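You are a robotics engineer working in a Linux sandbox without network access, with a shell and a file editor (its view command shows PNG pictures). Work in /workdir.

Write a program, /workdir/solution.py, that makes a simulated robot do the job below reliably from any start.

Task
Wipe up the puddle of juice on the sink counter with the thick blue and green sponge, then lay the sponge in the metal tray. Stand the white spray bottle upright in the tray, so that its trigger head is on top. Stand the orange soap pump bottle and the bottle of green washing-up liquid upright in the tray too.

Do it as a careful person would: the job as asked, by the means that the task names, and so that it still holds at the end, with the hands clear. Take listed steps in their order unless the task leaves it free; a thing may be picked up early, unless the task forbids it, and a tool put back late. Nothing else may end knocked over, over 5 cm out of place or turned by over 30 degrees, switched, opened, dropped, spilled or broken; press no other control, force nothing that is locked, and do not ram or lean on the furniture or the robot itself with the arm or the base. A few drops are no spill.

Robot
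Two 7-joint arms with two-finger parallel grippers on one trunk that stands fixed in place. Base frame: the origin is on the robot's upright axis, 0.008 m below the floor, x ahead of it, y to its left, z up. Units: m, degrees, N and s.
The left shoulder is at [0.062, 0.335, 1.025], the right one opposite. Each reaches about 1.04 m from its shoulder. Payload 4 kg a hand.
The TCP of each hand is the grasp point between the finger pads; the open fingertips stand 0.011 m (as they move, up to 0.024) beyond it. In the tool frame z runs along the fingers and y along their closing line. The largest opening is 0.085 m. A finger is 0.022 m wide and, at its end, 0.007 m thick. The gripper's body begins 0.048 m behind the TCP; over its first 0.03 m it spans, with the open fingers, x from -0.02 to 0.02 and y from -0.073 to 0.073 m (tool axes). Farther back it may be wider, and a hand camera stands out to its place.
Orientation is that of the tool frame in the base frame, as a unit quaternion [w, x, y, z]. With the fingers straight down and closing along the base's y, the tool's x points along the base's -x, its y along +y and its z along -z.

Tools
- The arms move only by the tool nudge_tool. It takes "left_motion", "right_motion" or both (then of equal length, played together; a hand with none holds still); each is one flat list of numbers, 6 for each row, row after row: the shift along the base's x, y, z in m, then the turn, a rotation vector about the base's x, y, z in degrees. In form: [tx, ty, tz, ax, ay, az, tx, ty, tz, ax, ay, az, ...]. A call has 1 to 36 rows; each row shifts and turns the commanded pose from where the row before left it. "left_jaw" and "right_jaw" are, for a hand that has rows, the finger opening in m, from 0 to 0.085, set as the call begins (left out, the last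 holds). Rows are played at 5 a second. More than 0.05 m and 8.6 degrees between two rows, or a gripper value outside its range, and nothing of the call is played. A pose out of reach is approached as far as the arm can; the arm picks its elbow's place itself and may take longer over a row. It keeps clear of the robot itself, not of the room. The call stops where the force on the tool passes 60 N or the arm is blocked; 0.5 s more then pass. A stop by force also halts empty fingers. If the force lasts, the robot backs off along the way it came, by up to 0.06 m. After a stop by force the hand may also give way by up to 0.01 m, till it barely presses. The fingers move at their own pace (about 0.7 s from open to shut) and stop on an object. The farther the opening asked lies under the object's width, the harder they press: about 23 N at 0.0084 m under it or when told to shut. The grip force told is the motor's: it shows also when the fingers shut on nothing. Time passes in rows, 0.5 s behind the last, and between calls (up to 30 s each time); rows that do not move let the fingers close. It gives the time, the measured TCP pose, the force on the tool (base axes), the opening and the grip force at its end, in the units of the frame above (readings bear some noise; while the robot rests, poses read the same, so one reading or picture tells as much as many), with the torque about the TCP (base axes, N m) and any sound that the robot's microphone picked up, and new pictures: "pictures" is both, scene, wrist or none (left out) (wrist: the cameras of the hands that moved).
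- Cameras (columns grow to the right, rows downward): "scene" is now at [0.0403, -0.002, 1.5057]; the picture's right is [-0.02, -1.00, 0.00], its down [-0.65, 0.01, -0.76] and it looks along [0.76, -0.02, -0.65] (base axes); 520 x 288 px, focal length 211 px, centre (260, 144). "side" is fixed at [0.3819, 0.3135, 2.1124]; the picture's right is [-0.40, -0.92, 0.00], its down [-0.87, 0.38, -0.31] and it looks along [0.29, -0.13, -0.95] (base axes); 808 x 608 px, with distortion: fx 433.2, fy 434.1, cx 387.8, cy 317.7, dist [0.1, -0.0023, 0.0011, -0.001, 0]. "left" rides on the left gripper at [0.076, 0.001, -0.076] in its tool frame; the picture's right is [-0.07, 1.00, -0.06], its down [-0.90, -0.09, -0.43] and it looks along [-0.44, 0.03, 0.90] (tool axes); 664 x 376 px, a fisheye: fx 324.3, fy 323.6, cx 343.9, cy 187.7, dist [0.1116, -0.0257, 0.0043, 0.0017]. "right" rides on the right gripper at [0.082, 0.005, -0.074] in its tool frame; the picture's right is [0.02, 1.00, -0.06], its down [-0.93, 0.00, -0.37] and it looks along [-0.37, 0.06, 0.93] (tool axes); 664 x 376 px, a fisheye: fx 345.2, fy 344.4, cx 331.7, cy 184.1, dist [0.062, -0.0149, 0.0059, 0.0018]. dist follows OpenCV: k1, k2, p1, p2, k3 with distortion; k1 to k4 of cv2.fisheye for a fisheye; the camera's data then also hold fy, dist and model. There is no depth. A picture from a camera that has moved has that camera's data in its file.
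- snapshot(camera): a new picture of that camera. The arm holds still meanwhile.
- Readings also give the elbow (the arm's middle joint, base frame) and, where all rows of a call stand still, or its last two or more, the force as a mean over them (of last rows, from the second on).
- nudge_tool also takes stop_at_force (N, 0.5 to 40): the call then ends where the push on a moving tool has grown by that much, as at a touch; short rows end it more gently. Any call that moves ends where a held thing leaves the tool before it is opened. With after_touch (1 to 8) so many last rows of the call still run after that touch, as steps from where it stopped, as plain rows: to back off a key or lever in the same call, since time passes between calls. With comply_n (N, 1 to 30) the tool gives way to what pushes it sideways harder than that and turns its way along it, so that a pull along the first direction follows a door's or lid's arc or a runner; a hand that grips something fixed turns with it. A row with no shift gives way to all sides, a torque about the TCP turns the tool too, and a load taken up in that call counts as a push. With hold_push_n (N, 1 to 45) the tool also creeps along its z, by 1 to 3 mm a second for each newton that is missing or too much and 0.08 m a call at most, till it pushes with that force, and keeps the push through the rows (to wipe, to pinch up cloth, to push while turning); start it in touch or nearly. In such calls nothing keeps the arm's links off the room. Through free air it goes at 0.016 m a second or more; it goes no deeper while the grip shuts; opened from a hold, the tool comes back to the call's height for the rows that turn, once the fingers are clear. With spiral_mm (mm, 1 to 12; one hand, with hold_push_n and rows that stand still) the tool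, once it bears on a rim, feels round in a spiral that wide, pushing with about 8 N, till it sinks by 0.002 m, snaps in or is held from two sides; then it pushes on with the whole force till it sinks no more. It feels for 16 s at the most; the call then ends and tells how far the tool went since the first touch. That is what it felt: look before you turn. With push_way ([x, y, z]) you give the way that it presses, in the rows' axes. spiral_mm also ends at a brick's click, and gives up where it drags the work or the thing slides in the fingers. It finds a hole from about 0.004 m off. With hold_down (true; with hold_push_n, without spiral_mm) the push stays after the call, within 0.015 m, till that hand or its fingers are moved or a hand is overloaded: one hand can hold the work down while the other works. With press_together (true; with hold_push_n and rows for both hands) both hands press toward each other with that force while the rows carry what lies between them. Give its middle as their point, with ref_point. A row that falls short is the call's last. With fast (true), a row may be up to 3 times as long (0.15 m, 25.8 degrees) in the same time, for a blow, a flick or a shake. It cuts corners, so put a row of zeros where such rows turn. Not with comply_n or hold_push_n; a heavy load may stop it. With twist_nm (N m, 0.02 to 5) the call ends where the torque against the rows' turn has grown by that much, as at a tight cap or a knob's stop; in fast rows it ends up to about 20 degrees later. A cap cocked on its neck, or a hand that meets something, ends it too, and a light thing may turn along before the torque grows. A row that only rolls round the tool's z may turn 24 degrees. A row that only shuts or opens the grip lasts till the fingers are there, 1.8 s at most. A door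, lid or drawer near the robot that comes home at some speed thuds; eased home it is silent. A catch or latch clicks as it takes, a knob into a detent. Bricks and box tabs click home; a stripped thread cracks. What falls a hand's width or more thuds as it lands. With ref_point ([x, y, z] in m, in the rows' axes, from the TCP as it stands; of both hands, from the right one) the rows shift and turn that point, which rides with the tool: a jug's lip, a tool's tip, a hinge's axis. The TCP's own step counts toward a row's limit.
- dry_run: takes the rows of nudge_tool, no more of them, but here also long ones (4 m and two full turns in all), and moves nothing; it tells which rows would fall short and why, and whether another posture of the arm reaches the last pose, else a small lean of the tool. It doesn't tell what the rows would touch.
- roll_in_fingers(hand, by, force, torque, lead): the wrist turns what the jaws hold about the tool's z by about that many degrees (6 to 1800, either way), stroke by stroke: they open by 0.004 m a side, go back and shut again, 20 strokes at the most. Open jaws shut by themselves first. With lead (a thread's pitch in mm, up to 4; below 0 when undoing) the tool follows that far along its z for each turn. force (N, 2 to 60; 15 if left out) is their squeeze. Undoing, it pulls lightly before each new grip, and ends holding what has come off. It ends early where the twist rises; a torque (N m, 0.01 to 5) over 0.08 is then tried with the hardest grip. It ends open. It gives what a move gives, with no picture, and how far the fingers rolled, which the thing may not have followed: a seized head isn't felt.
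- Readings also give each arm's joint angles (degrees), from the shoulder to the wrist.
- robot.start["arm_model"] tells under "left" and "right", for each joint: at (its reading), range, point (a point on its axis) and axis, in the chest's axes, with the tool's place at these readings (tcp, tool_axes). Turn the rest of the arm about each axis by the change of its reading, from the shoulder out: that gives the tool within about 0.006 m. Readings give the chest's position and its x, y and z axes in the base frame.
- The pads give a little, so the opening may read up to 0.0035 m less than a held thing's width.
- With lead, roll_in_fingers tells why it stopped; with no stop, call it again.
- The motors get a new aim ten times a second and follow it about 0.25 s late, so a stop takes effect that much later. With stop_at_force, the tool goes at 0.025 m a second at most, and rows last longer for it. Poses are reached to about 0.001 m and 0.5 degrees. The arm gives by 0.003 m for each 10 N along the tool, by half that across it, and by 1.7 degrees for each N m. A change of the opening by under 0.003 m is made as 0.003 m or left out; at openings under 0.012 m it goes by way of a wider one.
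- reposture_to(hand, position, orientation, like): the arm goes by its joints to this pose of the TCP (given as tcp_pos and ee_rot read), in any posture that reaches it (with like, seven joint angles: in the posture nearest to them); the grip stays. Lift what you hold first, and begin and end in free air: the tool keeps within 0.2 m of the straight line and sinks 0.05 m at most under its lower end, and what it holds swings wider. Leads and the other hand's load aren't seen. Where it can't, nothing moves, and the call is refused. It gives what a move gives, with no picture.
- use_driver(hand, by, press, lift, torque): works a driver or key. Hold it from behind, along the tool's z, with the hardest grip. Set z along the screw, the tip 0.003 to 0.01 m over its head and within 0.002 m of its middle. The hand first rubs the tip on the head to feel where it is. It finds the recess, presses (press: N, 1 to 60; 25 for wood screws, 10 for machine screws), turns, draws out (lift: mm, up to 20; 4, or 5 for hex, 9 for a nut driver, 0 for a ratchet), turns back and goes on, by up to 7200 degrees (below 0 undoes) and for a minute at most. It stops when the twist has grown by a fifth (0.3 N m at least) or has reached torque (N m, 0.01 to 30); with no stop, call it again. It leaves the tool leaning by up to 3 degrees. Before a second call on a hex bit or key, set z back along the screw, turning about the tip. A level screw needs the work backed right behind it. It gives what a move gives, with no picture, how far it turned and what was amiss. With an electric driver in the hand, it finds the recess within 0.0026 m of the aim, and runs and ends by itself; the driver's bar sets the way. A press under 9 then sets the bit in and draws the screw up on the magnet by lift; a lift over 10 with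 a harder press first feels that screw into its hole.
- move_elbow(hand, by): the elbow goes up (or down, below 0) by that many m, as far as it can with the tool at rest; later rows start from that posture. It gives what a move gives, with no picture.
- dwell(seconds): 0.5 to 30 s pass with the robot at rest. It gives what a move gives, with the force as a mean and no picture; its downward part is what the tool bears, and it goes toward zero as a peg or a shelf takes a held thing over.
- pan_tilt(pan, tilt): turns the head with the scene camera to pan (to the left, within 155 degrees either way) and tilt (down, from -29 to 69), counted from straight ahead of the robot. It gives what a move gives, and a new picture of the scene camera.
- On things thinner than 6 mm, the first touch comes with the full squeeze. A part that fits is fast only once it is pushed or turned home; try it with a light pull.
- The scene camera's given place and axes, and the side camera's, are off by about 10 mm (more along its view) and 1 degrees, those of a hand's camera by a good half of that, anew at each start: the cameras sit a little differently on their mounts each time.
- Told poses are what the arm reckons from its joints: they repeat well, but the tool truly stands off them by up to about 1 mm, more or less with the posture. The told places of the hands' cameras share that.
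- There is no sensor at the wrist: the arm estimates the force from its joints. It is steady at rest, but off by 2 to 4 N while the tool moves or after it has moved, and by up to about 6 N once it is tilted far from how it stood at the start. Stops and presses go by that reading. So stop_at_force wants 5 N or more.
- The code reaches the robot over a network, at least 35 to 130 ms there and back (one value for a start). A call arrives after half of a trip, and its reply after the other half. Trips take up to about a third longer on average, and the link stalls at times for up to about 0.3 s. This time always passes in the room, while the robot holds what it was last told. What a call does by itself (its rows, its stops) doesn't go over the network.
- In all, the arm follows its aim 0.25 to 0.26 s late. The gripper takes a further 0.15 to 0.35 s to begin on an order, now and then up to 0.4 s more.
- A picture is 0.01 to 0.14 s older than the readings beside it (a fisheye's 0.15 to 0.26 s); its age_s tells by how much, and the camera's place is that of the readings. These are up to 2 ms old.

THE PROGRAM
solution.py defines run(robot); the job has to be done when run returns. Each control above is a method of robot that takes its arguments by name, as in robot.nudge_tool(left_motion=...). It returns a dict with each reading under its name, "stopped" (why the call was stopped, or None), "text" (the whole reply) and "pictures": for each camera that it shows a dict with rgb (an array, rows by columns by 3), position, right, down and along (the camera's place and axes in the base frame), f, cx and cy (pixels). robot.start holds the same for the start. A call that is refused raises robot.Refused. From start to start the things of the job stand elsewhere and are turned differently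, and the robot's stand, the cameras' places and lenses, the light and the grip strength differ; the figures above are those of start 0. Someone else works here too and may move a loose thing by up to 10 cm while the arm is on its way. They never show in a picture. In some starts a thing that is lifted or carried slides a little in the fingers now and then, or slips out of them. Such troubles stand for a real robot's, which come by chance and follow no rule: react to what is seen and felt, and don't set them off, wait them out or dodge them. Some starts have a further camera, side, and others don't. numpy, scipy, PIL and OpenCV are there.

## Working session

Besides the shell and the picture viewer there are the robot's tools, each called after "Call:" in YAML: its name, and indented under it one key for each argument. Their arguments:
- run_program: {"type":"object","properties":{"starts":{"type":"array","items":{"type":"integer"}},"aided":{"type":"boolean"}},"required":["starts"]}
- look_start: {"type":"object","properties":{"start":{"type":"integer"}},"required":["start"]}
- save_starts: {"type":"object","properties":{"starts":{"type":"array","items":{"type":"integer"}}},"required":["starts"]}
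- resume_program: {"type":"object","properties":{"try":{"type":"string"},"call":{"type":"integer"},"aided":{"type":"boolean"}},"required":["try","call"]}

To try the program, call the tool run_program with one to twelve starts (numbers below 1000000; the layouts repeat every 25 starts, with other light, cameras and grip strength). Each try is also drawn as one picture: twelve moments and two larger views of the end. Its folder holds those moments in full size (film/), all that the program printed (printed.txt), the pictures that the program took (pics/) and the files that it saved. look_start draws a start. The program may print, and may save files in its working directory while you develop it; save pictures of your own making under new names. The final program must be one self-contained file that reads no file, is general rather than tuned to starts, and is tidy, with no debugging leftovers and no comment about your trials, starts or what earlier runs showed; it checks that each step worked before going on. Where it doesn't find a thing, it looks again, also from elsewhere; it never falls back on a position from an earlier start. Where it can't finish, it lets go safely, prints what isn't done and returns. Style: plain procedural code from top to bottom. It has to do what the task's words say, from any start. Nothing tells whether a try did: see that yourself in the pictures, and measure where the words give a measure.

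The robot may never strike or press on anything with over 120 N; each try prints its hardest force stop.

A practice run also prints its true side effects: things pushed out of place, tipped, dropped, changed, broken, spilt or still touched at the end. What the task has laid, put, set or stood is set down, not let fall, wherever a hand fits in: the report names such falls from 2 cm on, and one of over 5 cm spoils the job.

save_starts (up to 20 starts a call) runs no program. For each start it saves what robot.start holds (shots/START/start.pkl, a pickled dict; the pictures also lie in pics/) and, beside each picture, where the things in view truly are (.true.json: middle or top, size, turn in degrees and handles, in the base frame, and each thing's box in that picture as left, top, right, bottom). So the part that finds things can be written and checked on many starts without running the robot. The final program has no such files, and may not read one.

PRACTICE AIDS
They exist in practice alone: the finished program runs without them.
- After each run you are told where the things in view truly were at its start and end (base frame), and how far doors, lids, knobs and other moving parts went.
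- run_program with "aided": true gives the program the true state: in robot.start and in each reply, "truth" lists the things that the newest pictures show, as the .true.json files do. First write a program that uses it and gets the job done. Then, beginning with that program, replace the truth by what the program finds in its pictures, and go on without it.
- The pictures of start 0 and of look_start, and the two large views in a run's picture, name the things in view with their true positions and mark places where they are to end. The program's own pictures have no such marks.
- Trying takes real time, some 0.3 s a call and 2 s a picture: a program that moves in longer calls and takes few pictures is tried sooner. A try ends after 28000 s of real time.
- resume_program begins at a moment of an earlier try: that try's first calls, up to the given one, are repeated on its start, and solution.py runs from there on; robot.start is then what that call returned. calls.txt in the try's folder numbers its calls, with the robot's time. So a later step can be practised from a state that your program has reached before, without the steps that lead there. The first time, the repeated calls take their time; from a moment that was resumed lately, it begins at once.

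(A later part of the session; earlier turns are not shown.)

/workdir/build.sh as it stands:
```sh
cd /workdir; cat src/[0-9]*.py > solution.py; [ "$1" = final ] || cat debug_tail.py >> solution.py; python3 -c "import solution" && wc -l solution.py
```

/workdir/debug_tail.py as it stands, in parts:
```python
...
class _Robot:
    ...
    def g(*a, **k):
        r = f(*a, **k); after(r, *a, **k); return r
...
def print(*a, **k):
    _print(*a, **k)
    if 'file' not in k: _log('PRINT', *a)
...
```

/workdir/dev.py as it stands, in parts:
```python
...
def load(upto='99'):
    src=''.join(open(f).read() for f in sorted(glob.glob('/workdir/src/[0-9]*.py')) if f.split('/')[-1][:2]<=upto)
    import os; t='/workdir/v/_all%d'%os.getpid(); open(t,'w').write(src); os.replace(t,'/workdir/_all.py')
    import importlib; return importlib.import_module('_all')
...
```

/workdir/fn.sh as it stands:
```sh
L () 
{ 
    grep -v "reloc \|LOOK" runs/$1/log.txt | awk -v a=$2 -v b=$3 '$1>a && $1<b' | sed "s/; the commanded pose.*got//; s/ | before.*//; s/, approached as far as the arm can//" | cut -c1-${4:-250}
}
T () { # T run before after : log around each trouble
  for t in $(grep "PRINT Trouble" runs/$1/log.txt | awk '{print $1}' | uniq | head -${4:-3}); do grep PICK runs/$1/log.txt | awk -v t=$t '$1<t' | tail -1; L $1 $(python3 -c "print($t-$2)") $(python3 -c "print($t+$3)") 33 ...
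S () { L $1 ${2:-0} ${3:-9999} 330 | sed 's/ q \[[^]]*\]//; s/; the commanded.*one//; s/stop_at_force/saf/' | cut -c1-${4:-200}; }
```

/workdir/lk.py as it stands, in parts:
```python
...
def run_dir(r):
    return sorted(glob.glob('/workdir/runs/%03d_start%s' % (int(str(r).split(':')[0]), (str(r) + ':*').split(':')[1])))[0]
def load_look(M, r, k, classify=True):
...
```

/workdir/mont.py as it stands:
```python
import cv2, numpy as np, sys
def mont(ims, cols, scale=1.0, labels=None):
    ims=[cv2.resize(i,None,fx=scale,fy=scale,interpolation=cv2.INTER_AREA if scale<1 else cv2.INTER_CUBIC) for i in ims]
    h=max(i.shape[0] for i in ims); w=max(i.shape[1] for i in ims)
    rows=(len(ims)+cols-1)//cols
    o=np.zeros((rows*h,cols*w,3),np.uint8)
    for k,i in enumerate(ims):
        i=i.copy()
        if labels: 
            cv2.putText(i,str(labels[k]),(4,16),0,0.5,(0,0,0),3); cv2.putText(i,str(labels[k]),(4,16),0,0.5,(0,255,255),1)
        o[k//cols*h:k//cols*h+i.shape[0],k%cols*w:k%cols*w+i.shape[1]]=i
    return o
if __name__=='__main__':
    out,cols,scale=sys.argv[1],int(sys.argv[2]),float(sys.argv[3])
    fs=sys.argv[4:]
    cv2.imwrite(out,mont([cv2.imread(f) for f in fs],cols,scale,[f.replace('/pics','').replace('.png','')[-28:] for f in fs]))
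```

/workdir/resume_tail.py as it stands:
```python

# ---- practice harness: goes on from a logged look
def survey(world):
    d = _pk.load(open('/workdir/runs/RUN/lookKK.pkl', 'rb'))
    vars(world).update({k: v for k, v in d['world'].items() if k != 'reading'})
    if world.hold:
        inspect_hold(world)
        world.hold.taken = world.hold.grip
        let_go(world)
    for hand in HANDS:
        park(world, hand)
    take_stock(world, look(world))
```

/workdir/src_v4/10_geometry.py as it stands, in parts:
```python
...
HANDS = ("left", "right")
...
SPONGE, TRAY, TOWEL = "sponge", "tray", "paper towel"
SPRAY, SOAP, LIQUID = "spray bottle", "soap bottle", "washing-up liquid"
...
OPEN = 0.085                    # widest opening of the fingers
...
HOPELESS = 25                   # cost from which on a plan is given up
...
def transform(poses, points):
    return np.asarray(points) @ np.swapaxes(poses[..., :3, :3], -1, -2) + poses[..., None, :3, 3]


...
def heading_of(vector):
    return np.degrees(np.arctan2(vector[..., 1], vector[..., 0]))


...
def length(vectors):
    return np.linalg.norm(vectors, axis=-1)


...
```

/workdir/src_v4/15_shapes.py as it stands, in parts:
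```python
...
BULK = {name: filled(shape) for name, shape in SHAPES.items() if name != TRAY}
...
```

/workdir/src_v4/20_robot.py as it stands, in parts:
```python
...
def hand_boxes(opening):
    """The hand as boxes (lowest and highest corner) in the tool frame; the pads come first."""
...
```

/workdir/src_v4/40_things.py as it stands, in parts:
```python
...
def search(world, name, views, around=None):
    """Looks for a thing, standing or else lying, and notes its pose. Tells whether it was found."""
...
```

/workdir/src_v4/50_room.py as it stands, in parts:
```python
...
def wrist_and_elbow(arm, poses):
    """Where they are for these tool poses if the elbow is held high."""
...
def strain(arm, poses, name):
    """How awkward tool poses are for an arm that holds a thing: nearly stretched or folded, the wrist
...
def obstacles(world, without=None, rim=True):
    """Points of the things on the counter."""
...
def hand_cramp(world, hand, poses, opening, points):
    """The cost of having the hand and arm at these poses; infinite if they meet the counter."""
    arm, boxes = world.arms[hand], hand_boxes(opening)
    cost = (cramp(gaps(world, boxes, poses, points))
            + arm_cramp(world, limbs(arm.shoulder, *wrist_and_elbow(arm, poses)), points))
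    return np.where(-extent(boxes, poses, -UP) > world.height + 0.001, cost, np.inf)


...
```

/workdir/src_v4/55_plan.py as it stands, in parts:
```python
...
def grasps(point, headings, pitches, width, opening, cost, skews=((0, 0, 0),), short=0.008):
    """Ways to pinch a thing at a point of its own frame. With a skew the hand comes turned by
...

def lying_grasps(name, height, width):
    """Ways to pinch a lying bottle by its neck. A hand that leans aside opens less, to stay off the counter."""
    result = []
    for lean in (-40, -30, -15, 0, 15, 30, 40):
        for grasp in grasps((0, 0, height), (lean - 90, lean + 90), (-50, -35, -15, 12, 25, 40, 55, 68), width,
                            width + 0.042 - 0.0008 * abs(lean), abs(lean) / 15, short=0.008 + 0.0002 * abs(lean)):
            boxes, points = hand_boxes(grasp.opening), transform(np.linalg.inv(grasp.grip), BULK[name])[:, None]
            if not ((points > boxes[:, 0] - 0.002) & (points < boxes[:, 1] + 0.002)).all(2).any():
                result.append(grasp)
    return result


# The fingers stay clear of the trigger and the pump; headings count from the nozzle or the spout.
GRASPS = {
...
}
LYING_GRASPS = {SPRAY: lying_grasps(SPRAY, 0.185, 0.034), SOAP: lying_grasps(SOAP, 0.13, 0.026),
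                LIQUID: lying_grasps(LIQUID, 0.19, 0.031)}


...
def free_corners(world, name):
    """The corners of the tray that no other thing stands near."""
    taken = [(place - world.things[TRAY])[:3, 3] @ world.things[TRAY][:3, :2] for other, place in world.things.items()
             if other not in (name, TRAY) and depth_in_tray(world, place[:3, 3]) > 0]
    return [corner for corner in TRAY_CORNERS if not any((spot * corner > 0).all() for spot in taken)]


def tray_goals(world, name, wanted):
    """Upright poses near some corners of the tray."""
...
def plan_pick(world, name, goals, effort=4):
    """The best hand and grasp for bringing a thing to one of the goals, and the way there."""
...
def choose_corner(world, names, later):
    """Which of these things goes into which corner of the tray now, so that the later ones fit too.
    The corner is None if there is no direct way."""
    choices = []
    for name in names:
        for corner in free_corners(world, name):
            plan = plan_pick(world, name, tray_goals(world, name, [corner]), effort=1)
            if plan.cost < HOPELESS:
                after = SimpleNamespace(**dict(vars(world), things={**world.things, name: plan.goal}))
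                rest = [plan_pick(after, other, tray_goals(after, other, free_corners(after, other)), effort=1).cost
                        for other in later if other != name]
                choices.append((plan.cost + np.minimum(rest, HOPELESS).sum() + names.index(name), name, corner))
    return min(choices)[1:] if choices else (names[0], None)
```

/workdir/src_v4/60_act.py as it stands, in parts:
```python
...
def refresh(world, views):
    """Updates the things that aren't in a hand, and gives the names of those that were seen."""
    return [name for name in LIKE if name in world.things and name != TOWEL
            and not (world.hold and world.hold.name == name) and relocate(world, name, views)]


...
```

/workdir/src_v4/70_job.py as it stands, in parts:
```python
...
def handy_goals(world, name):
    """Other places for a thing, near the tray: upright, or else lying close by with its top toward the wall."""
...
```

Call:
run_program:
  starts: [2,3,4,5,64,67]
  aided: true

```text
start 2: the program ran to its end; ended at 354 s after 278 calls; force stops 0; side effects: none; picture: runs/030_start2/film.png
truly, at the start (base frame, m): sponge middle [0.577, 0.483, 0.942]; baking tray middle [0.667, 0.1, 0.937], turned 178.0 degrees; spray bottle middle [0.508, -0.326, 1.06], turned -62.0 degrees; hand soap bottle middle [0.923, -0.185, 0.994], turned -112.0 degrees; washing-up liquid bottle middle [0.963, 0.101, 1.027], turned -149.0 degrees; spray bottle trigger middle [0.491, -0.293, 1.151], turned to -0.0 degrees (shut 0.0, open 20.0)
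truly, at the end (base frame, m): sponge middle [0.556, 0.119, 0.945]; baking tray middle [0.666, 0.087, 0.937], turned 178.0 degrees; spray bottle middle [0.56, 0.012, 1.064], turned -13.0 degrees; hand soap bottle middle [0.782, 0.013, 0.998], turned -112.0 degrees; washing-up liquid bottle middle [0.782, 0.143, 1.031], turned 39.0 degrees
truly, parts that move: spray bottle trigger turns from 0 (shut) to 20 (open) degrees: -0 at the start, -0 to -0 on the way, -0 at the end; hand soap pump slides from 0 (shut) to 12 (open) mm: -0 at the start, -0 to -0 on the way, -0 at the end; hanging paper towel turns from 0 (shut) to 50 (open) degrees: -0 at the start, -0 to -0 on the way, -0 at the end
Trouble: the soap bottle has slid in the fingers
Trouble: HARNESS DROP
Done.

start 3: the program ran to its end; ended at 318 s after 260 calls; force stops 0; side effects: none; picture: runs/030_start3/film.png
truly, at the start (base frame, m): sponge middle [0.519, 0.536, 0.944]; baking tray middle [0.61, -0.058, 0.941], turned 134.0 degrees; spray bottle middle [0.614, -0.513, 1.062], turned 130.0 degrees; hand soap bottle middle [0.941, 0.174, 0.996], turned -52.0 degrees; washing-up liquid bottle middle [0.747, 0.343, 1.029], turned -109.0 degrees
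truly, at the end (base frame, m): sponge middle [0.481, -0.021, 0.949]; baking tray middle [0.61, -0.058, 0.941], turned 134.0 degrees; spray bottle middle [0.656, -0.185, 1.067], turned -119.0 degrees; hand soap bottle middle [0.767, -0.104, 1.001], turned -77.0 degrees; washing-up liquid bottle middle [0.562, 0.093, 1.034], turned -121.0 degrees
truly, parts that move: spray bottle trigger turns from 0 (shut) to 20 (open) degrees: -0 at the start, -0 to -0 on the way, -0 at the end; hand soap pump slides from 0 (shut) to 12 (open) mm: -0 at the start, -0 to -0 on the way, -0 at the end; hanging paper towel turns from 0 (shut) to 50 (open) degrees: -0 at the start, -0 to -0 on the way, -0 at the end; front left burner knob turns from 0 (shut) to -160 (open) degrees: 0 at the start, 0 to 0 on the way, 0 at the end
Trouble: HARNESS DROP
Done.

start 4: the program ran to its end; ended at 249 s after 221 calls; force stops 0; side effects: hand soap tipped; picture: runs/030_start4/film.png
truly, at the start (base frame, m): sponge middle [0.768, 0.444, 0.935]; baking tray middle [0.598, 0.031, 0.931], turned 96.0 degrees; spray bottle middle [0.606, -0.343, 1.053], turned -28.0 degrees; hand soap bottle middle [0.791, 0.171, 0.987], turned 103.0 degrees; washing-up liquid bottle middle [0.912, 0.167, 1.02], turned 86.0 degrees; spray bottle trigger middle [0.573, -0.326, 1.143], turned to -0.0 degrees (shut 0.0, open 20.0)
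truly, at the end (base frame, m): sponge middle [0.533, 0.126, 0.939]; baking tray middle [0.598, 0.031, 0.931], turned 96.0 degrees; spray bottle middle [0.554, -0.094, 1.058], turned -13.0 degrees; hand soap bottle middle [0.89, 0.002, 0.94], turned -34.0 degrees; washing-up liquid bottle middle [0.651, 0.161, 1.024], turned 30.0 degrees
truly, parts that move: spray bottle trigger turns from 0 (shut) to 20 (open) degrees: -0 at the start, -0 to -0 on the way, -0 at the end; hand soap pump slides from 0 (shut) to 12 (open) mm: -0 at the start, -0 to -0 on the way, -0 at the end; hanging paper towel turns from 0 (shut) to 50 (open) degrees: -0 at the start, -0 to -0 on the way, -0 at the end
Trouble: HARNESS DROP
Trouble: there is no safe way to take the soap bottle
Trouble: there is no safe way to take the soap bottle
Trouble: there is no safe way to take the soap bottle
Trouble: there is no safe way to take the soap bottle
Trouble: there is no safe way to take the soap bottle
Trouble: there is no safe way to take the soap bottle
Trouble: there is no safe way to take the soap bottle
Trouble: there is no safe way to take the soap bottle
Not done: the soap bottle isn't in the tray as asked.

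start 5: the program ran to its end; ended at 340 s after 260 calls; force stops 0; side effects: none; picture: runs/030_start5/film.png
truly, at the start (base frame, m): sponge middle [0.627, 0.445, 0.929]; baking tray middle [0.691, -0.042, 0.926], turned -152.0 degrees; spray bottle middle [0.73, -0.549, 1.047], turned 166.0 degrees; hand soap bottle middle [0.986, 0.096, 0.981], turned 170.0 degrees; washing-up liquid bottle middle [0.814, 0.367, 1.014], turned -92.0 degrees
truly, at the end (base frame, m): sponge middle [0.552, -0.044, 0.934]; baking tray middle [0.692, -0.051, 0.926], turned -154.0 degrees; spray bottle middle [0.608, -0.173, 1.052], turned 159.0 degrees; hand soap bottle middle [0.854, -0.069, 0.986], turned 157.0 degrees; washing-up liquid bottle middle [0.769, 0.074, 1.019], turned 81.0 degrees
truly, parts that move: hand soap pump slides from 0 (shut) to 12 (open) mm: -0 at the start, -0 to -0 on the way, -0 at the end; spray bottle trigger turns from 0 (shut) to 20 (open) degrees: -0 at the start, -0 to -0 on the way, -0 at the end; hanging paper towel turns from 0 (shut) to 50 (open) degrees: -0 at the start, -0 to -0 on the way, -0 at the end
Trouble: HARNESS DROP
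Trouble: the washing-up liquid has been moved
Done.

start 64: the program ran to its end; ended at 294 s after 249 calls; force stops 0; side effects: hand soap tipped; picture: runs/030_start64/film.png
truly, at the start (base frame, m): sponge middle [0.589, 0.591, 0.929]; baking tray middle [0.724, -0.007, 0.926], turned 83.0 degrees; spray bottle middle [0.469, -0.593, 1.048], turned 101.0 degrees; hand soap bottle middle [0.921, -0.18, 0.982], turned -106.0 degrees; washing-up liquid bottle middle [0.835, 0.465, 1.014], turned 35.0 degrees
truly, at the end (base frame, m): sponge middle [0.671, 0.112, 0.933]; baking tray middle [0.724, -0.007, 0.926], turned 83.0 degrees; spray bottle middle [0.651, -0.142, 1.052], turned 158.0 degrees; hand soap bottle middle [0.948, -0.188, 0.934], turned -99.0 degrees; washing-up liquid bottle middle [0.805, 0.118, 1.019], turned -36.0 degrees
truly, parts that move: spray bottle trigger turns from 0 (shut) to 20 (open) degrees: -0 at the start, -0 to -0 on the way, -0 at the end; hand soap pump slides from 0 (shut) to 12 (open) mm: -0 at the start, -0 to -0 on the way, -0 at the end; hanging paper towel turns from 0 (shut) to 50 (open) degrees: -0 at the start, -0 to -0 on the way, -0 at the end
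Trouble: HARNESS DROP
Trouble: stopped in row 5 (left hand): the held thing left the tool; the commanded pose is now the measured one
Trouble: there is no safe way to take the soap bottle
Trouble: there is no safe way to take the soap bottle
Trouble: there is no safe way to take the soap bottle
Trouble: there is no safe way to take the soap bottle
Trouble: there is no safe way to take the soap bottle
Trouble: there is no safe way to take the soap bottle
Trouble: there is no safe way to take the soap bottle
Trouble: there is no safe way to take the soap bottle
Not done: the soap bottle isn't in the tray as asked.

start 67: the program ran to its end; ended at 284 s after 254 calls; force stops 0; side effects: none; picture: runs/030_start67/film.png
truly, at the start (base frame, m): sponge middle [0.487, 0.543, 0.935]; baking tray middle [0.615, 0.153, 0.932], turned 4.0 degrees; spray bottle middle [0.717, -0.254, 1.054], turned -100.0 degrees; hand soap bottle middle [0.907, -0.07, 0.988], turned 145.0 degrees; washing-up liquid bottle middle [0.804, 0.394, 1.021], turned -93.0 degrees; spray bottle trigger middle [0.723, -0.218, 1.144], turned to -0.0 degrees (shut 0.0, open 20.0)
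truly, at the end (base frame, m): sponge middle [0.495, 0.196, 0.94]; baking tray middle [0.615, 0.153, 0.932], turned 4.0 degrees; spray bottle middle [0.732, 0.107, 1.058], turned -109.0 degrees; hand soap bottle middle [0.493, 0.068, 0.993], turned 67.0 degrees; washing-up liquid bottle middle [0.716, 0.228, 1.025], turned -147.0 degrees
truly, parts that move: spray bottle trigger turns from 0 (shut) to 20 (open) degrees: -0 at the start, -0 to -0 on the way, -0 at the end; hanging paper towel turns from 0 (shut) to 50 (open) degrees: -0 at the start, -0 to -0 on the way, -0 at the end; hand soap pump slides from 0 (shut) to 12 (open) mm: -0 at the start, -0 to -0 on the way, -0 at the end
Trouble: HARNESS DROP
Done.
```

```bash
cd /workdir && . fn.sh; for s in 2 3 5 67; do echo == $s; grep -E "PICK|PRINT" runs/030_start$s/log.txt | cut -c1-110; grep -o "T:[a-z]* \[[^]]*\] y[-0-9.]* t[0-9][0-9]" runs/030_start$s/log.txt | tail -2; done; grep -E "PICK|PRINT" runs/030_start64/log.txt | cut -c1-110 | head -8; t=$(grep "left the tool" runs/030_start64/log.txt | head -1 | awk '{print int($1)}'); S 030_start64 $((t-12)) $((t+22)) 190
```

```text
== 2
  35.6 PICK sponge left az 0 pitch 80 h 0.032 skew 0 cost 1.3
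 105.8 PICK spray bottle left az 180 pitch 40 h 0.259 skew 0 cost 1.5
 153.4 PICK soap bottle right az 143 pitch 20 h 0.133 skew 0 cost 1.3
 185.8 PRINT Trouble: the soap bottle has slid in the fingers
 204.8 PICK soap bottle right az 158 pitch 20 h 0.133 skew 0 cost 1.4
 264.7 PICK washing-up liquid left az -60 pitch 22 h 0.193 skew 0 cost 1.6
 288.6 PRINT Trouble: HARNESS DROP
 297.0 PICK washing-up liquid left az -90 pitch 12 h 0.192 skew 0 cost 16.5
 353.8 PRINT Done.
T:wash [0.754, 0.21, 1.036] y-37.0 t50
T:wash [0.771, 0.186, 1.07] y9.0 t27
== 3
  31.7 PICK sponge left az 0 pitch 90 h 0.032 skew 0 cost 3.5
 114.8 PICK spray bottle right az 0 pitch 50 h 0.258 skew 0 cost 1.2
 145.1 PRINT Trouble: HARNESS DROP
 153.1 PICK spray bottle right az -90 pitch 25 h 0.188 skew 0 cost 2.2
 219.2 PICK washing-up liquid left az -75 pitch 50 h 0.196 skew 0 cost 1.0
 264.7 PICK soap bottle left az -37 pitch 20 h 0.133 skew 0 cost 1.7
 317.6 PRINT Done.
T:spra [0.579, -0.344, 1.081] y169.0 t52
T:spra [0.611, -0.266, 1.111] y-154.0 t27
== 5
  31.4 PICK sponge left az 180 pitch 70 h 0.032 skew 0 cost 1.1
 120.6 PICK spray bottle right az 0 pitch 50 h 0.258 skew 0 cost 1.0
 172.7 PICK soap bottle left az 158 pitch 12 h 0.132 skew 0 cost 2.1
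 232.1 PICK washing-up liquid left az -90 pitch 50 h 0.196 skew 0 cost 1.0
 259.5 PRINT Trouble: HARNESS DROP
 268.3 PICK washing-up liquid left az -90 pitch 25 h 0.193 skew 0 cost 2.1
 278.1 PRINT Trouble: the washing-up liquid has been moved
 287.0 PICK washing-up liquid left az -90 pitch 25 h 0.193 skew 0 cost 2.1
 339.3 PRINT Done.
T:wash [0.749, 0.13, 1.053] y141.0 t26
T:wash [0.802, 0.088, 1.059] y109.0 t19
== 67
  30.6 PICK sponge left az 0 pitch 80 h 0.032 skew 0 cost 1.1
  94.5 PICK spray bottle right az -15 pitch 8 h 0.198 skew 0 cost 2.0
 144.4 PICK soap bottle right az -157 pitch 32 h 0.134 skew 0 cost 1.4
 180.8 PRINT Trouble: HARNESS DROP
 188.6 PICK soap bottle left az 120 pitch 25 h 0.136 skew 0 cost 15.4
 243.6 PICK washing-up liquid left az -90 pitch 50 h 0.196 skew 0 cost 1.1
 283.6 PRINT Done.
T:soap [0.499, 0.083, 1.036] y101.0 t32
T:soap [0.491, 0.072, 1.038] y78.0 t11
  31.4 PICK sponge left az 0 pitch 60 h 0.031 skew 0 cost 1.3
 103.2 PICK spray bottle right az 0 pitch 50 h 0.258 skew 0 cost 1.9
 155.8 PICK soap bottle right az 143 pitch 20 h 0.133 skew 0 cost 2.4
 201.5 PRINT Trouble: HARNESS DROP
 209.4 PICK washing-up liquid left az -15 pitch 35 h 0.195 skew 0 cost 1.4
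 226.7 PRINT Trouble: stopped in row 5 (left hand): the held thing left the tool; the commanded pose is now th
 236.2 PICK washing-up liquid left az -15 pitch 35 h 0.195 skew 0 cost 1.4
 287.9 PICK soap bottle none
 215.0 #154 repos l 0  [0.55, 0.4117, 1.4273] F [0.5, -1.7, -2.5] w 0.0853 0.2   
 217.8 #155 nudge l 11 {'left_jaw': 0.075} [0.7519, 0.4487, 1.1623] F [-0.7, -1.1, -3.4] w 0.0752 0.0   
 220.2 #159 nudge l 6  [0.7922, 0.4558, 1.1345] F [-0.3, 0.2, -1.1] w 0.0752 0.0   
 222.1 #163 nudge l 4  [0.8151, 0.4602, 1.1163] F [0.3, -0.7, -2.4] w 0.0752 0.0   
 223.7 #164 nudge l 5 {'saf': 12} [0.8309, 0.4628, 1.1049] F [-1.0, -1.0, -2.0] w 0.0752 0.1   
 225.3 #165 nudge l 1 {'left_jaw': 0.0} [0.8308, 0.463, 1.1047] F [-0.9, -0.9, -2.3] w 0.0305 19.5   
 226.7 #166 nudge l 5  [0.8307, 0.4629, 1.1523] F [1.1, 0.0, -2.6] w 0.0 16.3 row 5 (left hand): the held thing left the tool  
 226.7 PRINT Trouble: stopped in row 5 (left hand): the held thing left the tool
 228.5 #167 nudge l 1 {'left_jaw': 0.085} [0.8308, 0.4625, 1.1526] F [0.8, -0.1, -2.7] w 0.0853 0.0   
 229.9 #168 nudge l 4  [0.7821, 0.4548, 1.1866] F [-0.3, -1.2, -2.3] w 0.0853 0.0   
 232.7 #169 nudge l 10  [0.5482, 0.4151, 1.4273] F [-0.9, 1.4, -3.4] w 0.0853 0.1   
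 236.2 #170 repos l 0  [0.4011, 0.4443, 1.4444] F [0.7, 1.1, -3.2] w 0.0853 0.1   
 236.2 PICK washing-up liquid left az -15 pitch 35 h 0.195 skew 0 cost 1.4
 240.8 #174 repos l 0  [0.5556, 0.3563, 1.4278] F [-0.1, -1.6, -2.6] w 0.0853 0.1   
 243.6 #175 nudge l 11 {'left_jaw': 0.075} [0.7571, 0.4342, 1.1618] F [-0.5, 1.2, -1.0] w 0.0752 0.2   
 245.9 #179 nudge l 6  [0.7937, 0.4491, 1.1341] F [0.9, 0.5, -2.1] w 0.0752 0.1   
 247.8 #183 nudge l 4  [0.8165, 0.4554, 1.1165] F [-1.0, -0.8, -3.7] w 0.0752 0.1   
```

View /workdir/runs/030_start4/film.png

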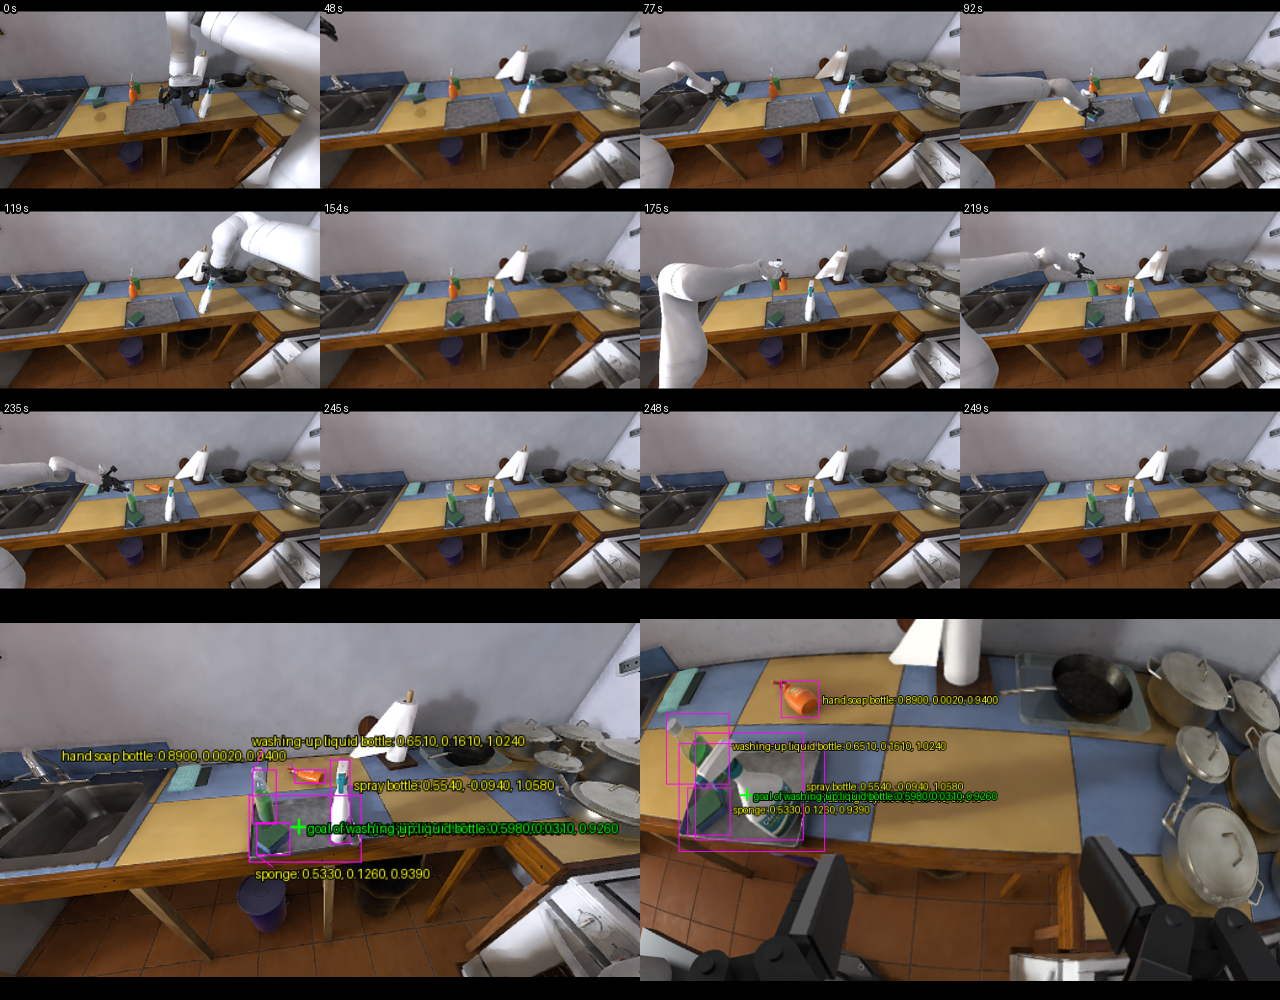

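```bash
cd /workdir && for d in runs/01[5-9]_* runs/021_* runs/026_*; do o=$(grep -o "PICK [sw][oa]" $d/log.txt | head -1); [ "$o" = "PICK wa" ] && echo -n "$d "; done; echo; cat t16.py par.sh
```

```text
runs/015_start15 
from dev import *; M=load(); from _all import *
W=pickle.load(open('worlds.pkl','rb')); S=list(map(int,sys.argv[1:]))
def desc(p):
    if not np.isfinite(p.cost): return 'NONE'
    g=p.hold.grip; return '%s %s az%4.0f p%2.0f h%.3f %.1f'%(p.hold.name[:4],p.hold.hand[0],heading_of(g[:3,2]+g[:3,0]*1e-3),np.degrees(np.arcsin(-g[2,2])),g[2,3],p.cost)
for s,o in surveys():
    if s not in S: continue
    w=W[s]; w.reading=o[2]; t=time.time(); line=f'{s:2d}'
    left=[SPONGE,SPRAY,SOAP,LIQUID]
    while left:
        names=left[:1] if len(left)>2 else left
        try: n,c=choose_corner(w,names,left if len(left)<4 else [SPRAY])
        except RuntimeError as e: line+=' | FAIL '+names[0]; left.remove(names[0]); continue
        p=plan_pick(w,n,tray_goals(w,n,[c])); w.things[n]=p.goal; left.remove(n); line+=' | '+desc(p)
    print(line,round(time.time()-t),flush=True)
export OMP_NUM_THREADS=1 OPENBLAS_NUM_THREADS=1
python3 $1 0 1 2 3 4 5 6 7 8 > /tmp/a 2>&1 & python3 $1 9 10 11 13 14 15 16 18 19 > /tmp/b 2>&1; wait; cat /tmp/a /tmp/b
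```

```bash
cd /workdir && cat > t54.py <<'E'
from dev import *; M=load(); from _all import *; import lk,re
for r in sys.argv[1:]:
    L=open(lk.run_dir(r)+'/log.txt').read(); i=re.search(r'PICK (soap|wash)',L).start(); k=re.findall(r'LOOK (\d+)',L[:i])[-1]
    w,vs,t=lk.load_look(M,r,k); refresh(w,vs); out=r
    for name,other in ((SOAP,LIQUID),(LIQUID,SOAP)):
        for corner in free_corners(w,name):
            plan = plan_pick(w, name, tray_goals(w, name, [corner]), effort=1)
            if plan.cost<HOPELESS:
                after = SimpleNamespace(**dict(vars(w), things={**w.things, name: plan.goal}))
                out+=' %s %.1f+%.1f'%(name[:4],plan.cost,plan_pick(after, other, tray_goals(after, other, free_corners(after, other)), effort=1).cost)
            else: out+=' %s none'%name[:4]
    print(out)
E
python3 t54.py 30:3 15:15
```

```text
30:3 soap 3.2+1.0 soap 2.5+1.7 wash 1.7+1.8 wash 1.0+1.7
15:15 soap 4.9+1.8 soap 3.6+1.1 wash 1.1+32.2 wash 1.8+1.4
```

```bash
cd /workdir && sed -i 's/np.minimum(rest, HOPELESS).sum() + names.index(name)/np.minimum(rest, HOPELESS).sum() + 6 * names.index(name)/' src/55_plan.py && cat > t55.py <<'E'
from dev import *; M=load(); from _all import *; import lk,re
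for r in sys.argv[1:]:
    L=open(lk.run_dir(r)+'/log.txt').read(); i=L.index('HARNESS DROP'); k=re.findall(r'LOOK (\d+)',L[i:])[0]
    w,vs,t=lk.load_look(M,r,k); refresh(w,vs); p=w.things[SOAP]; print(r,np.round(p[:3,3],3),'top heading',heading_of(p[:3,2]),'neck',transform(p,[(0,0,0.13)]).round(3),'back',w.back)
    for keep in (list(w.things),[SOAP,TRAY]):
        w.things={n:w.things[n] for n in keep}
        print(keep,plan_pick(w,SOAP,handy_goals(w,SOAP)).cost)
    pts=obstacles(w,SOAP); G=LYING_GRASPS[SOAP]; A=p@np.array([g.arrival for g in G])
    for h in HANDS:
        st=strain(w.arms[h],A,SOAP); print(h,np.isfinite(st).sum(),len(G),[(round(s,1),hand_cramp(w,h,a[None],g.opening,pts).round(1)) for s,a,g in zip(st,A,G) if np.isfinite(s)], (length(wrist_and_elbow(w.arms[h],A)[0]-w.arms[h].shoulder)).min(), w.arms[h].upper+w.arms[h].fore,w.arms[h].hand)
E
python3 t55.py 30:4 30:64
```

```text
30:4 [ 0.854 -0.057  0.94 ] top heading 58.99999999999998 neck [[0.921 0.055 0.94 ]] back 1.083543170249549
['soap bottle', 'spray bottle', 'sponge', 'washing-up liquid', 'tray', 'paper towel'] infTraceback (most recent call last):
  File "/workdir/t55.py", line 7, in <module>
    print(keep,plan_pick(w,SOAP,handy_goals(w,SOAP)).cost)
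               ~~~~~~~~~^^^^^^^^^^^^^^^^^^^^^^^^^^^^
  File "/workdir/_all.py", line 1123, in plan_pick
    carry = plan_carry(world, hold, closed_in[0], arrival, goals)
  File "/workdir/_all.py", line 1065, in plan_carry
    arm, points, things = world.arms[hold.hand], obstacles(world, hold.name), obstacles(world, hold.name, rim=False)
                                                                              ~~~~~~~~~^^^^^^^^^^^^^^^^^^^^^^^^^^^^^
  File "/workdir/_all.py", line 857, in obstacles
    return cKDTree(np.concatenate(points))
                   ~~~~~~~~~~~~~~^^^^^^^^
ValueError: need at least one array to concatenate
```

```bash
cd /workdir && sed -i 's/return cKDTree(np.concatenate(points))/return cKDTree(np.concatenate([np.empty((0, 3))] + points))/' src/50_room.py && python3 t55.py 30:4 30:64 2>&1 | sed 's/np.float64//g; s/array//g' | cut -c1-420
```

```text
30:4 [ 0.854 -0.057  0.94 ] top heading 58.99999999999998 neck [[0.921 0.055 0.94 ]] back 1.083543170249549
['soap bottle', 'spray bottle', 'sponge', 'washing-up liquid', 'tray', 'paper towel'] inf
['soap bottle', 'tray'] inf
left 2 164 [((0.9), ([inf])), ((0.9), ([inf]))] 0.7059090892262938 0.7350932553476694 0.3095003480595273
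right 1 164 [((4.5), ([inf]))] 0.7263288282600854 0.7351075652693295 0.30950000834031144
30:64 [ 0.883 -0.176  0.933] top heading -9.999999999999996 neck [[ 1.011 -0.199  0.933]] back 1.0718969202002828
['soap bottle', 'spray bottle', 'sponge', 'washing-up liquid', 'tray', 'paper towel'] inf
['soap bottle', 'tray'] inf
left 0 164 [] 0.8461888146816418 0.7351432218826564 0.3094999917088752
right 1 164 [((4.5), ([inf]))] 0.71851886497038 0.7351341612141813 0.3095002554599433
```

```bash
cd /workdir && cat t36.py | head -40; python3 - <<'E'
s=open('src/55_plan.py').read()
a=s.index("def lying_grasps"); b=s.index("# The fingers stay clear")
s=s[:a]+'''def lying_grasps(name, height, width, cost=0):
    """Ways to pinch a lying bottle at this height. A hand that leans aside opens less, to stay off the counter."""
    result = []
    for lean in (-40, -30, -15, 0, 15, 30, 40):
        opening = min(width + 0.042 - 0.0008 * abs(lean), OPEN)
        boxes = hand_boxes(opening)
        for grasp in grasps((0, 0, height), (lean - 90, lean + 90), (-50, -35, -15, 12, 25, 40, 55, 68), width,
                            opening, cost + abs(lean) / 15, short=0.008 + 0.0002 * abs(lean)):
            points = transform(np.linalg.inv(grasp.grip), BULK[name])[:, None]
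            if not ((points > boxes[:, 0] - 0.002) & (points < boxes[:, 1] + 0.002)).all(2).any():
                result.append(grasp)
    return result


'''+s[b:]
s=s.replace('''LYING_GRASPS = {SPRAY: lying_grasps(SPRAY, 0.185, 0.034), SOAP: lying_grasps(SOAP, 0.13, 0.026),
''','''LYING_GRASPS = {SPRAY: lying_grasps(SPRAY, 0.185, 0.034),
                SOAP: lying_grasps(SOAP, 0.13, 0.026) + lying_grasps(SOAP, 0.04, 0.064, 3),
''')
open('src/55_plan.py','w').write(s)
E
python3 t55.py 30:4 30:64 2>&1 | sed 's/np.float64//g; s/array//g' | cut -c1-320
```

```text
import pickle,numpy as np,sys
R=sorted(pickle.load(open('v/t35_0.pkl','rb'))+pickle.load(open('v/t35_1.pkl','rb')),key=lambda r:(r[2],r[3],r[6]))
for n in ('spray','soap ','washi'):
    for wh in ('start','rim'):
        S=[r for r in R if r[2]==n and r[3]==wh]; b=np.array([np.nanmin(r[4:6]) for r in S])
        print(n,wh,len(S),'good',(b<10).sum(),'ok',(b<25).sum(),'time %.0f'%max(r[9] for r in S),'| fails (i reach angle depth):',' '.join('%d:%.2f/%.0f/%.2f'%(r[0],*r[6:9]) for r,c in zip(S,b) if c>=25))
30:4 [ 0.854 -0.057  0.94 ] top heading 58.99999999999998 neck [[0.921 0.055 0.94 ]] back 1.083543170249549
['soap bottle', 'spray bottle', 'sponge', 'washing-up liquid', 'tray', 'paper towel'] 10.109915176949272
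['soap bottle', 'tray'] 10.050341727861998
left 8 313 [((0.9), ([inf])), ((0.9), ([inf])), ((1.8), ([inf])), ((1.8), ([inf])), ((0.3), ([inf])), ((0.3), ([inf])), ((1.3), ([inf])), ((1.3), ([inf]))] 0.6959093150074108 0.7350932553476694 0.3095003480595273
right 17 313 [((4.5), ([inf])), ((0.2), ([inf])), ((0.2), ([inf])), ((0.2), ([inf])), ((0.2), ([inf])), ((0.5), ([inf])), ((0.5), ([inf])), ((0.0), ([inf])), ((0.0), ([inf])), ((0.0), ([inf])), ((0.0), ([inf])), ((0.0), ([0.])), ((0.0), ([inf])), ((0.6), ([0.])), ((0.6), ([0.])), ((0.7), ([0.])), ((0.7), ([inf]))] 0.59
30:64 [ 0.883 -0.176  0.933] top heading -9.999999999999996 neck [[ 1.011 -0.199  0.933]] back 1.0718969202002828
['soap bottle', 'spray bottle', 'sponge', 'washing-up liquid', 'tray', 'paper towel'] 64.21114749006036
['soap bottle', 'tray'] 8.934311800067512
left 2 313 [((9.4), ([inf])), ((9.4), ([inf]))] 0.7270520643155283 0.7351432218826564 0.3094999917088752
right 23 313 [((4.5), ([inf])), ((1.7), ([inf])), ((1.7), ([inf])), ((0.8), ([inf])), ((0.8), ([inf])), ((0.1), ([0.5])), ((0.1), ([inf])), ((0.0), ([0.2])), ((0.0), ([inf])), ((1.8), ([0.])), ((1.8), ([0.5])), ((0.2), ([0.6])), ((0.2), ([inf])), ((0.3), ([0.])), ((0.3), ([0.5])), ((1.0), ([inf])), ((1.0), ([inf])), ((
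```

```bash
cd /workdir && grep -A12 "HARNESS DROP" runs/030_start4/log.txt | grep -E "LOOK|#" | cut -c1-60; python3 -c "
import pickle,glob,re
L=open('runs/030_start4/log.txt').read(); k=re.findall(r'LOOK (\d+)',L[L.index('HARNESS DROP'):])[0]; print(k,pickle.load(open('runs/030_start4/look%02d.pkl'%int(k),'rb'))['call'])"; sed -n '135,150p' runs/030_start4/calls.txt | cut -c1-70
```

```text
 187.9 #144 nudge l 1 {'left_jaw': 0.085} [0.7323, -0.0016, 
 189.3 #145 nudge l 4  [0.7012, 0.0387, 1.1834] F [0.2, -2.7
 192.1 #146 nudge l 10  [0.549, 0.2436, 1.4276] F [-1.3, -0.
 195.5 #147 repos l 0  [0.3949, 0.4608, 1.4453] F [-0.5, -1.
 195.5 LOOK 27 
27 150
135 175.5 s snapshot
136 178.2 s nudge_tool
137 178.4 s snapshot
138 178.5 s snapshot
139 178.5 s snapshot
140 182.8 s move_elbow
141 184.4 s nudge_tool
142 186.0 s nudge_tool
143 187.2 s nudge_tool
144 187.9 s nudge_tool
145 189.3 s nudge_tool
146 192.1 s nudge_tool
147 195.5 s reposture_to
148 195.5 s snapshot
149 195.6 s snapshot
150 195.7 s snapshot
```

```bash
cd /workdir && bash build.sh && sed 's/RUN/030_start4/; s/KK/27/' resume_tail.py >> solution.py
```

```text
1646 solution.py
```

Call:
resume_program:
  try: "030_start4"
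  call: 147
  aided: true

```text
start 4: the program ran to its end; ended at 347 s after 136 calls; force stops 0; side effects: none; picture: runs/031_start4/film.png
truly, at the start (base frame, m): sponge middle [0.768, 0.444, 0.935]; baking tray middle [0.598, 0.031, 0.931], turned 96.0 degrees; spray bottle middle [0.606, -0.343, 1.053], turned -28.0 degrees; hand soap bottle middle [0.791, 0.171, 0.987], turned 103.0 degrees; washing-up liquid bottle middle [0.912, 0.167, 1.02], turned 86.0 degrees; spray bottle trigger middle [0.573, -0.326, 1.143], turned to -0.0 degrees (shut 0.0, open 20.0)
truly, at the end (base frame, m): sponge middle [0.533, 0.126, 0.939]; baking tray middle [0.598, 0.031, 0.931], turned 96.0 degrees; spray bottle middle [0.554, -0.094, 1.058], turned -13.0 degrees; hand soap bottle middle [0.682, -0.089, 0.991], turned -1.0 degrees; washing-up liquid bottle middle [0.652, 0.162, 1.024], turned 31.0 degrees
truly, parts that move: spray bottle trigger turns from 0 (shut) to 20 (open) degrees: -0 at the start, -0 to -0 on the way, -0 at the end; hand soap pump slides from 0 (shut) to 12 (open) mm: -0 at the start, -0 to -0 on the way, -0 at the end; hanging paper towel turns from 0 (shut) to 50 (open) degrees: -0 at the start, -0 to -0 on the way, -0 at the end
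Done.
```

```bash
cd /workdir && grep -E "PICK|PRINT|INHAND soap" runs/031_start4/log.txt | sed 's/ | before.*//' | cut -c1-130
```

```text
   0.0 PICK washing-up liquid left az -90 pitch 35 h 0.195 skew 0 cost 1.4
 244.9 PICK soap bottle right az 90 pitch -50 h 0.034 skew 0 cost 9.8
 264.3   INHAND soap b at [0.891, -0.0, 0.98] yaw -34 tilt 90 ERR [0, -1, -4] dyaw 0 truetilt 96 slid 1
 267.4   INHAND soap b at [0.821, -0.068, 0.985] yaw -33 tilt 90 ERR [0, -1, -6] dyaw 1 truetilt 96 slid -0
 275.5   INHAND soap b at [0.637, -0.249, 0.985] yaw -32 tilt 90 ERR [0, 0, -6] dyaw 1 truetilt 96 slid -1
 277.9   INHAND soap b at [0.602, -0.285, 0.983] yaw -33 tilt 90 ERR [2, 2, -9] dyaw 0 truetilt 96 slid -4
 283.4   INHAND soap b at [0.601, -0.285, 0.93] yaw -32 tilt 90 ERR [3, 5, -10] dyaw -0 truetilt 95 slid -5
 293.4 PICK soap bottle right az 90 pitch 12 h 0.132 skew 0 cost 4.4
 312.6   INHAND soap b at [0.597, -0.29, 0.982] yaw -32 tilt 94 ERR [-1, 0, -2] dyaw -1 truetilt 95 slid 2
 316.0   INHAND soap b at [0.621, -0.242, 1.007] yaw -26 tilt 67 ERR [0, 0, -4] dyaw 2 truetilt 66 slid 2
 324.3   INHAND soap b at [0.679, -0.096, 1.032] yaw 6 tilt 1 ERR [0, 0, -2] dyaw 5 truetilt 1 slid 3
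 331.4   INHAND soap b at [0.679, -0.091, 0.99] yaw 6 tilt 0 ERR [-1, 1, -2] dyaw 6 truetilt 2 slid 3
 346.7 PRINT Done.
```

```bash
cd /workdir && ls runs | tail -3 && cat build.sh && awk 'length>120 {print FILENAME":"FNR": "$0}' src/*.py; python3 -m pyflakes --version 2>&1 | head -1; diff -rq src src_v4
```

```text
030_start64
030_start67
031_start4
cd /workdir; cat src/[0-9]*.py > solution.py; [ "$1" = final ] || cat debug_tail.py >> solution.py; python3 -c "import solution" && wc -l solution.py
src/40_things.py:135:                                likeness=likeness(seen, shape, place) * ramp(sightings(seen, shape, place), 0, 0.5 * len(views)))
src/40_things.py:138:         candidates += [settle(values, rest, (0.01, 0.01, 20), 1) for values in rough_places(world, name, views, spots, rest)]
src/50_room.py:12:     return wrist, wrist - back * line + np.sqrt(np.maximum(arm.fore ** 2 - back ** 2, 0)) * rise / length(rise)[..., None]
src/50_room.py:30:     return np.concatenate([np.linspace((shoulder + elbow) / 2, elbow, 4, axis=-2), np.linspace(elbow, wrist, 6, axis=-2)], -2)
src/60_act.py:69:         move(world, hand, [shifted(now, 0.2 * UP), pose(goal[:3, 3], now[:3, :3])] if route.path is None else route.path)
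src/70_job.py:297:     undone += ["the " + name + " isn't in the tray as asked" for name in (SPONGE,) + BOTTLES if not in_tray(world, name)]
python3.13: No module named pyflakes
Files src/50_room.py and src_v4/50_room.py differ
Files src/55_plan.py and src_v4/55_plan.py differ
```

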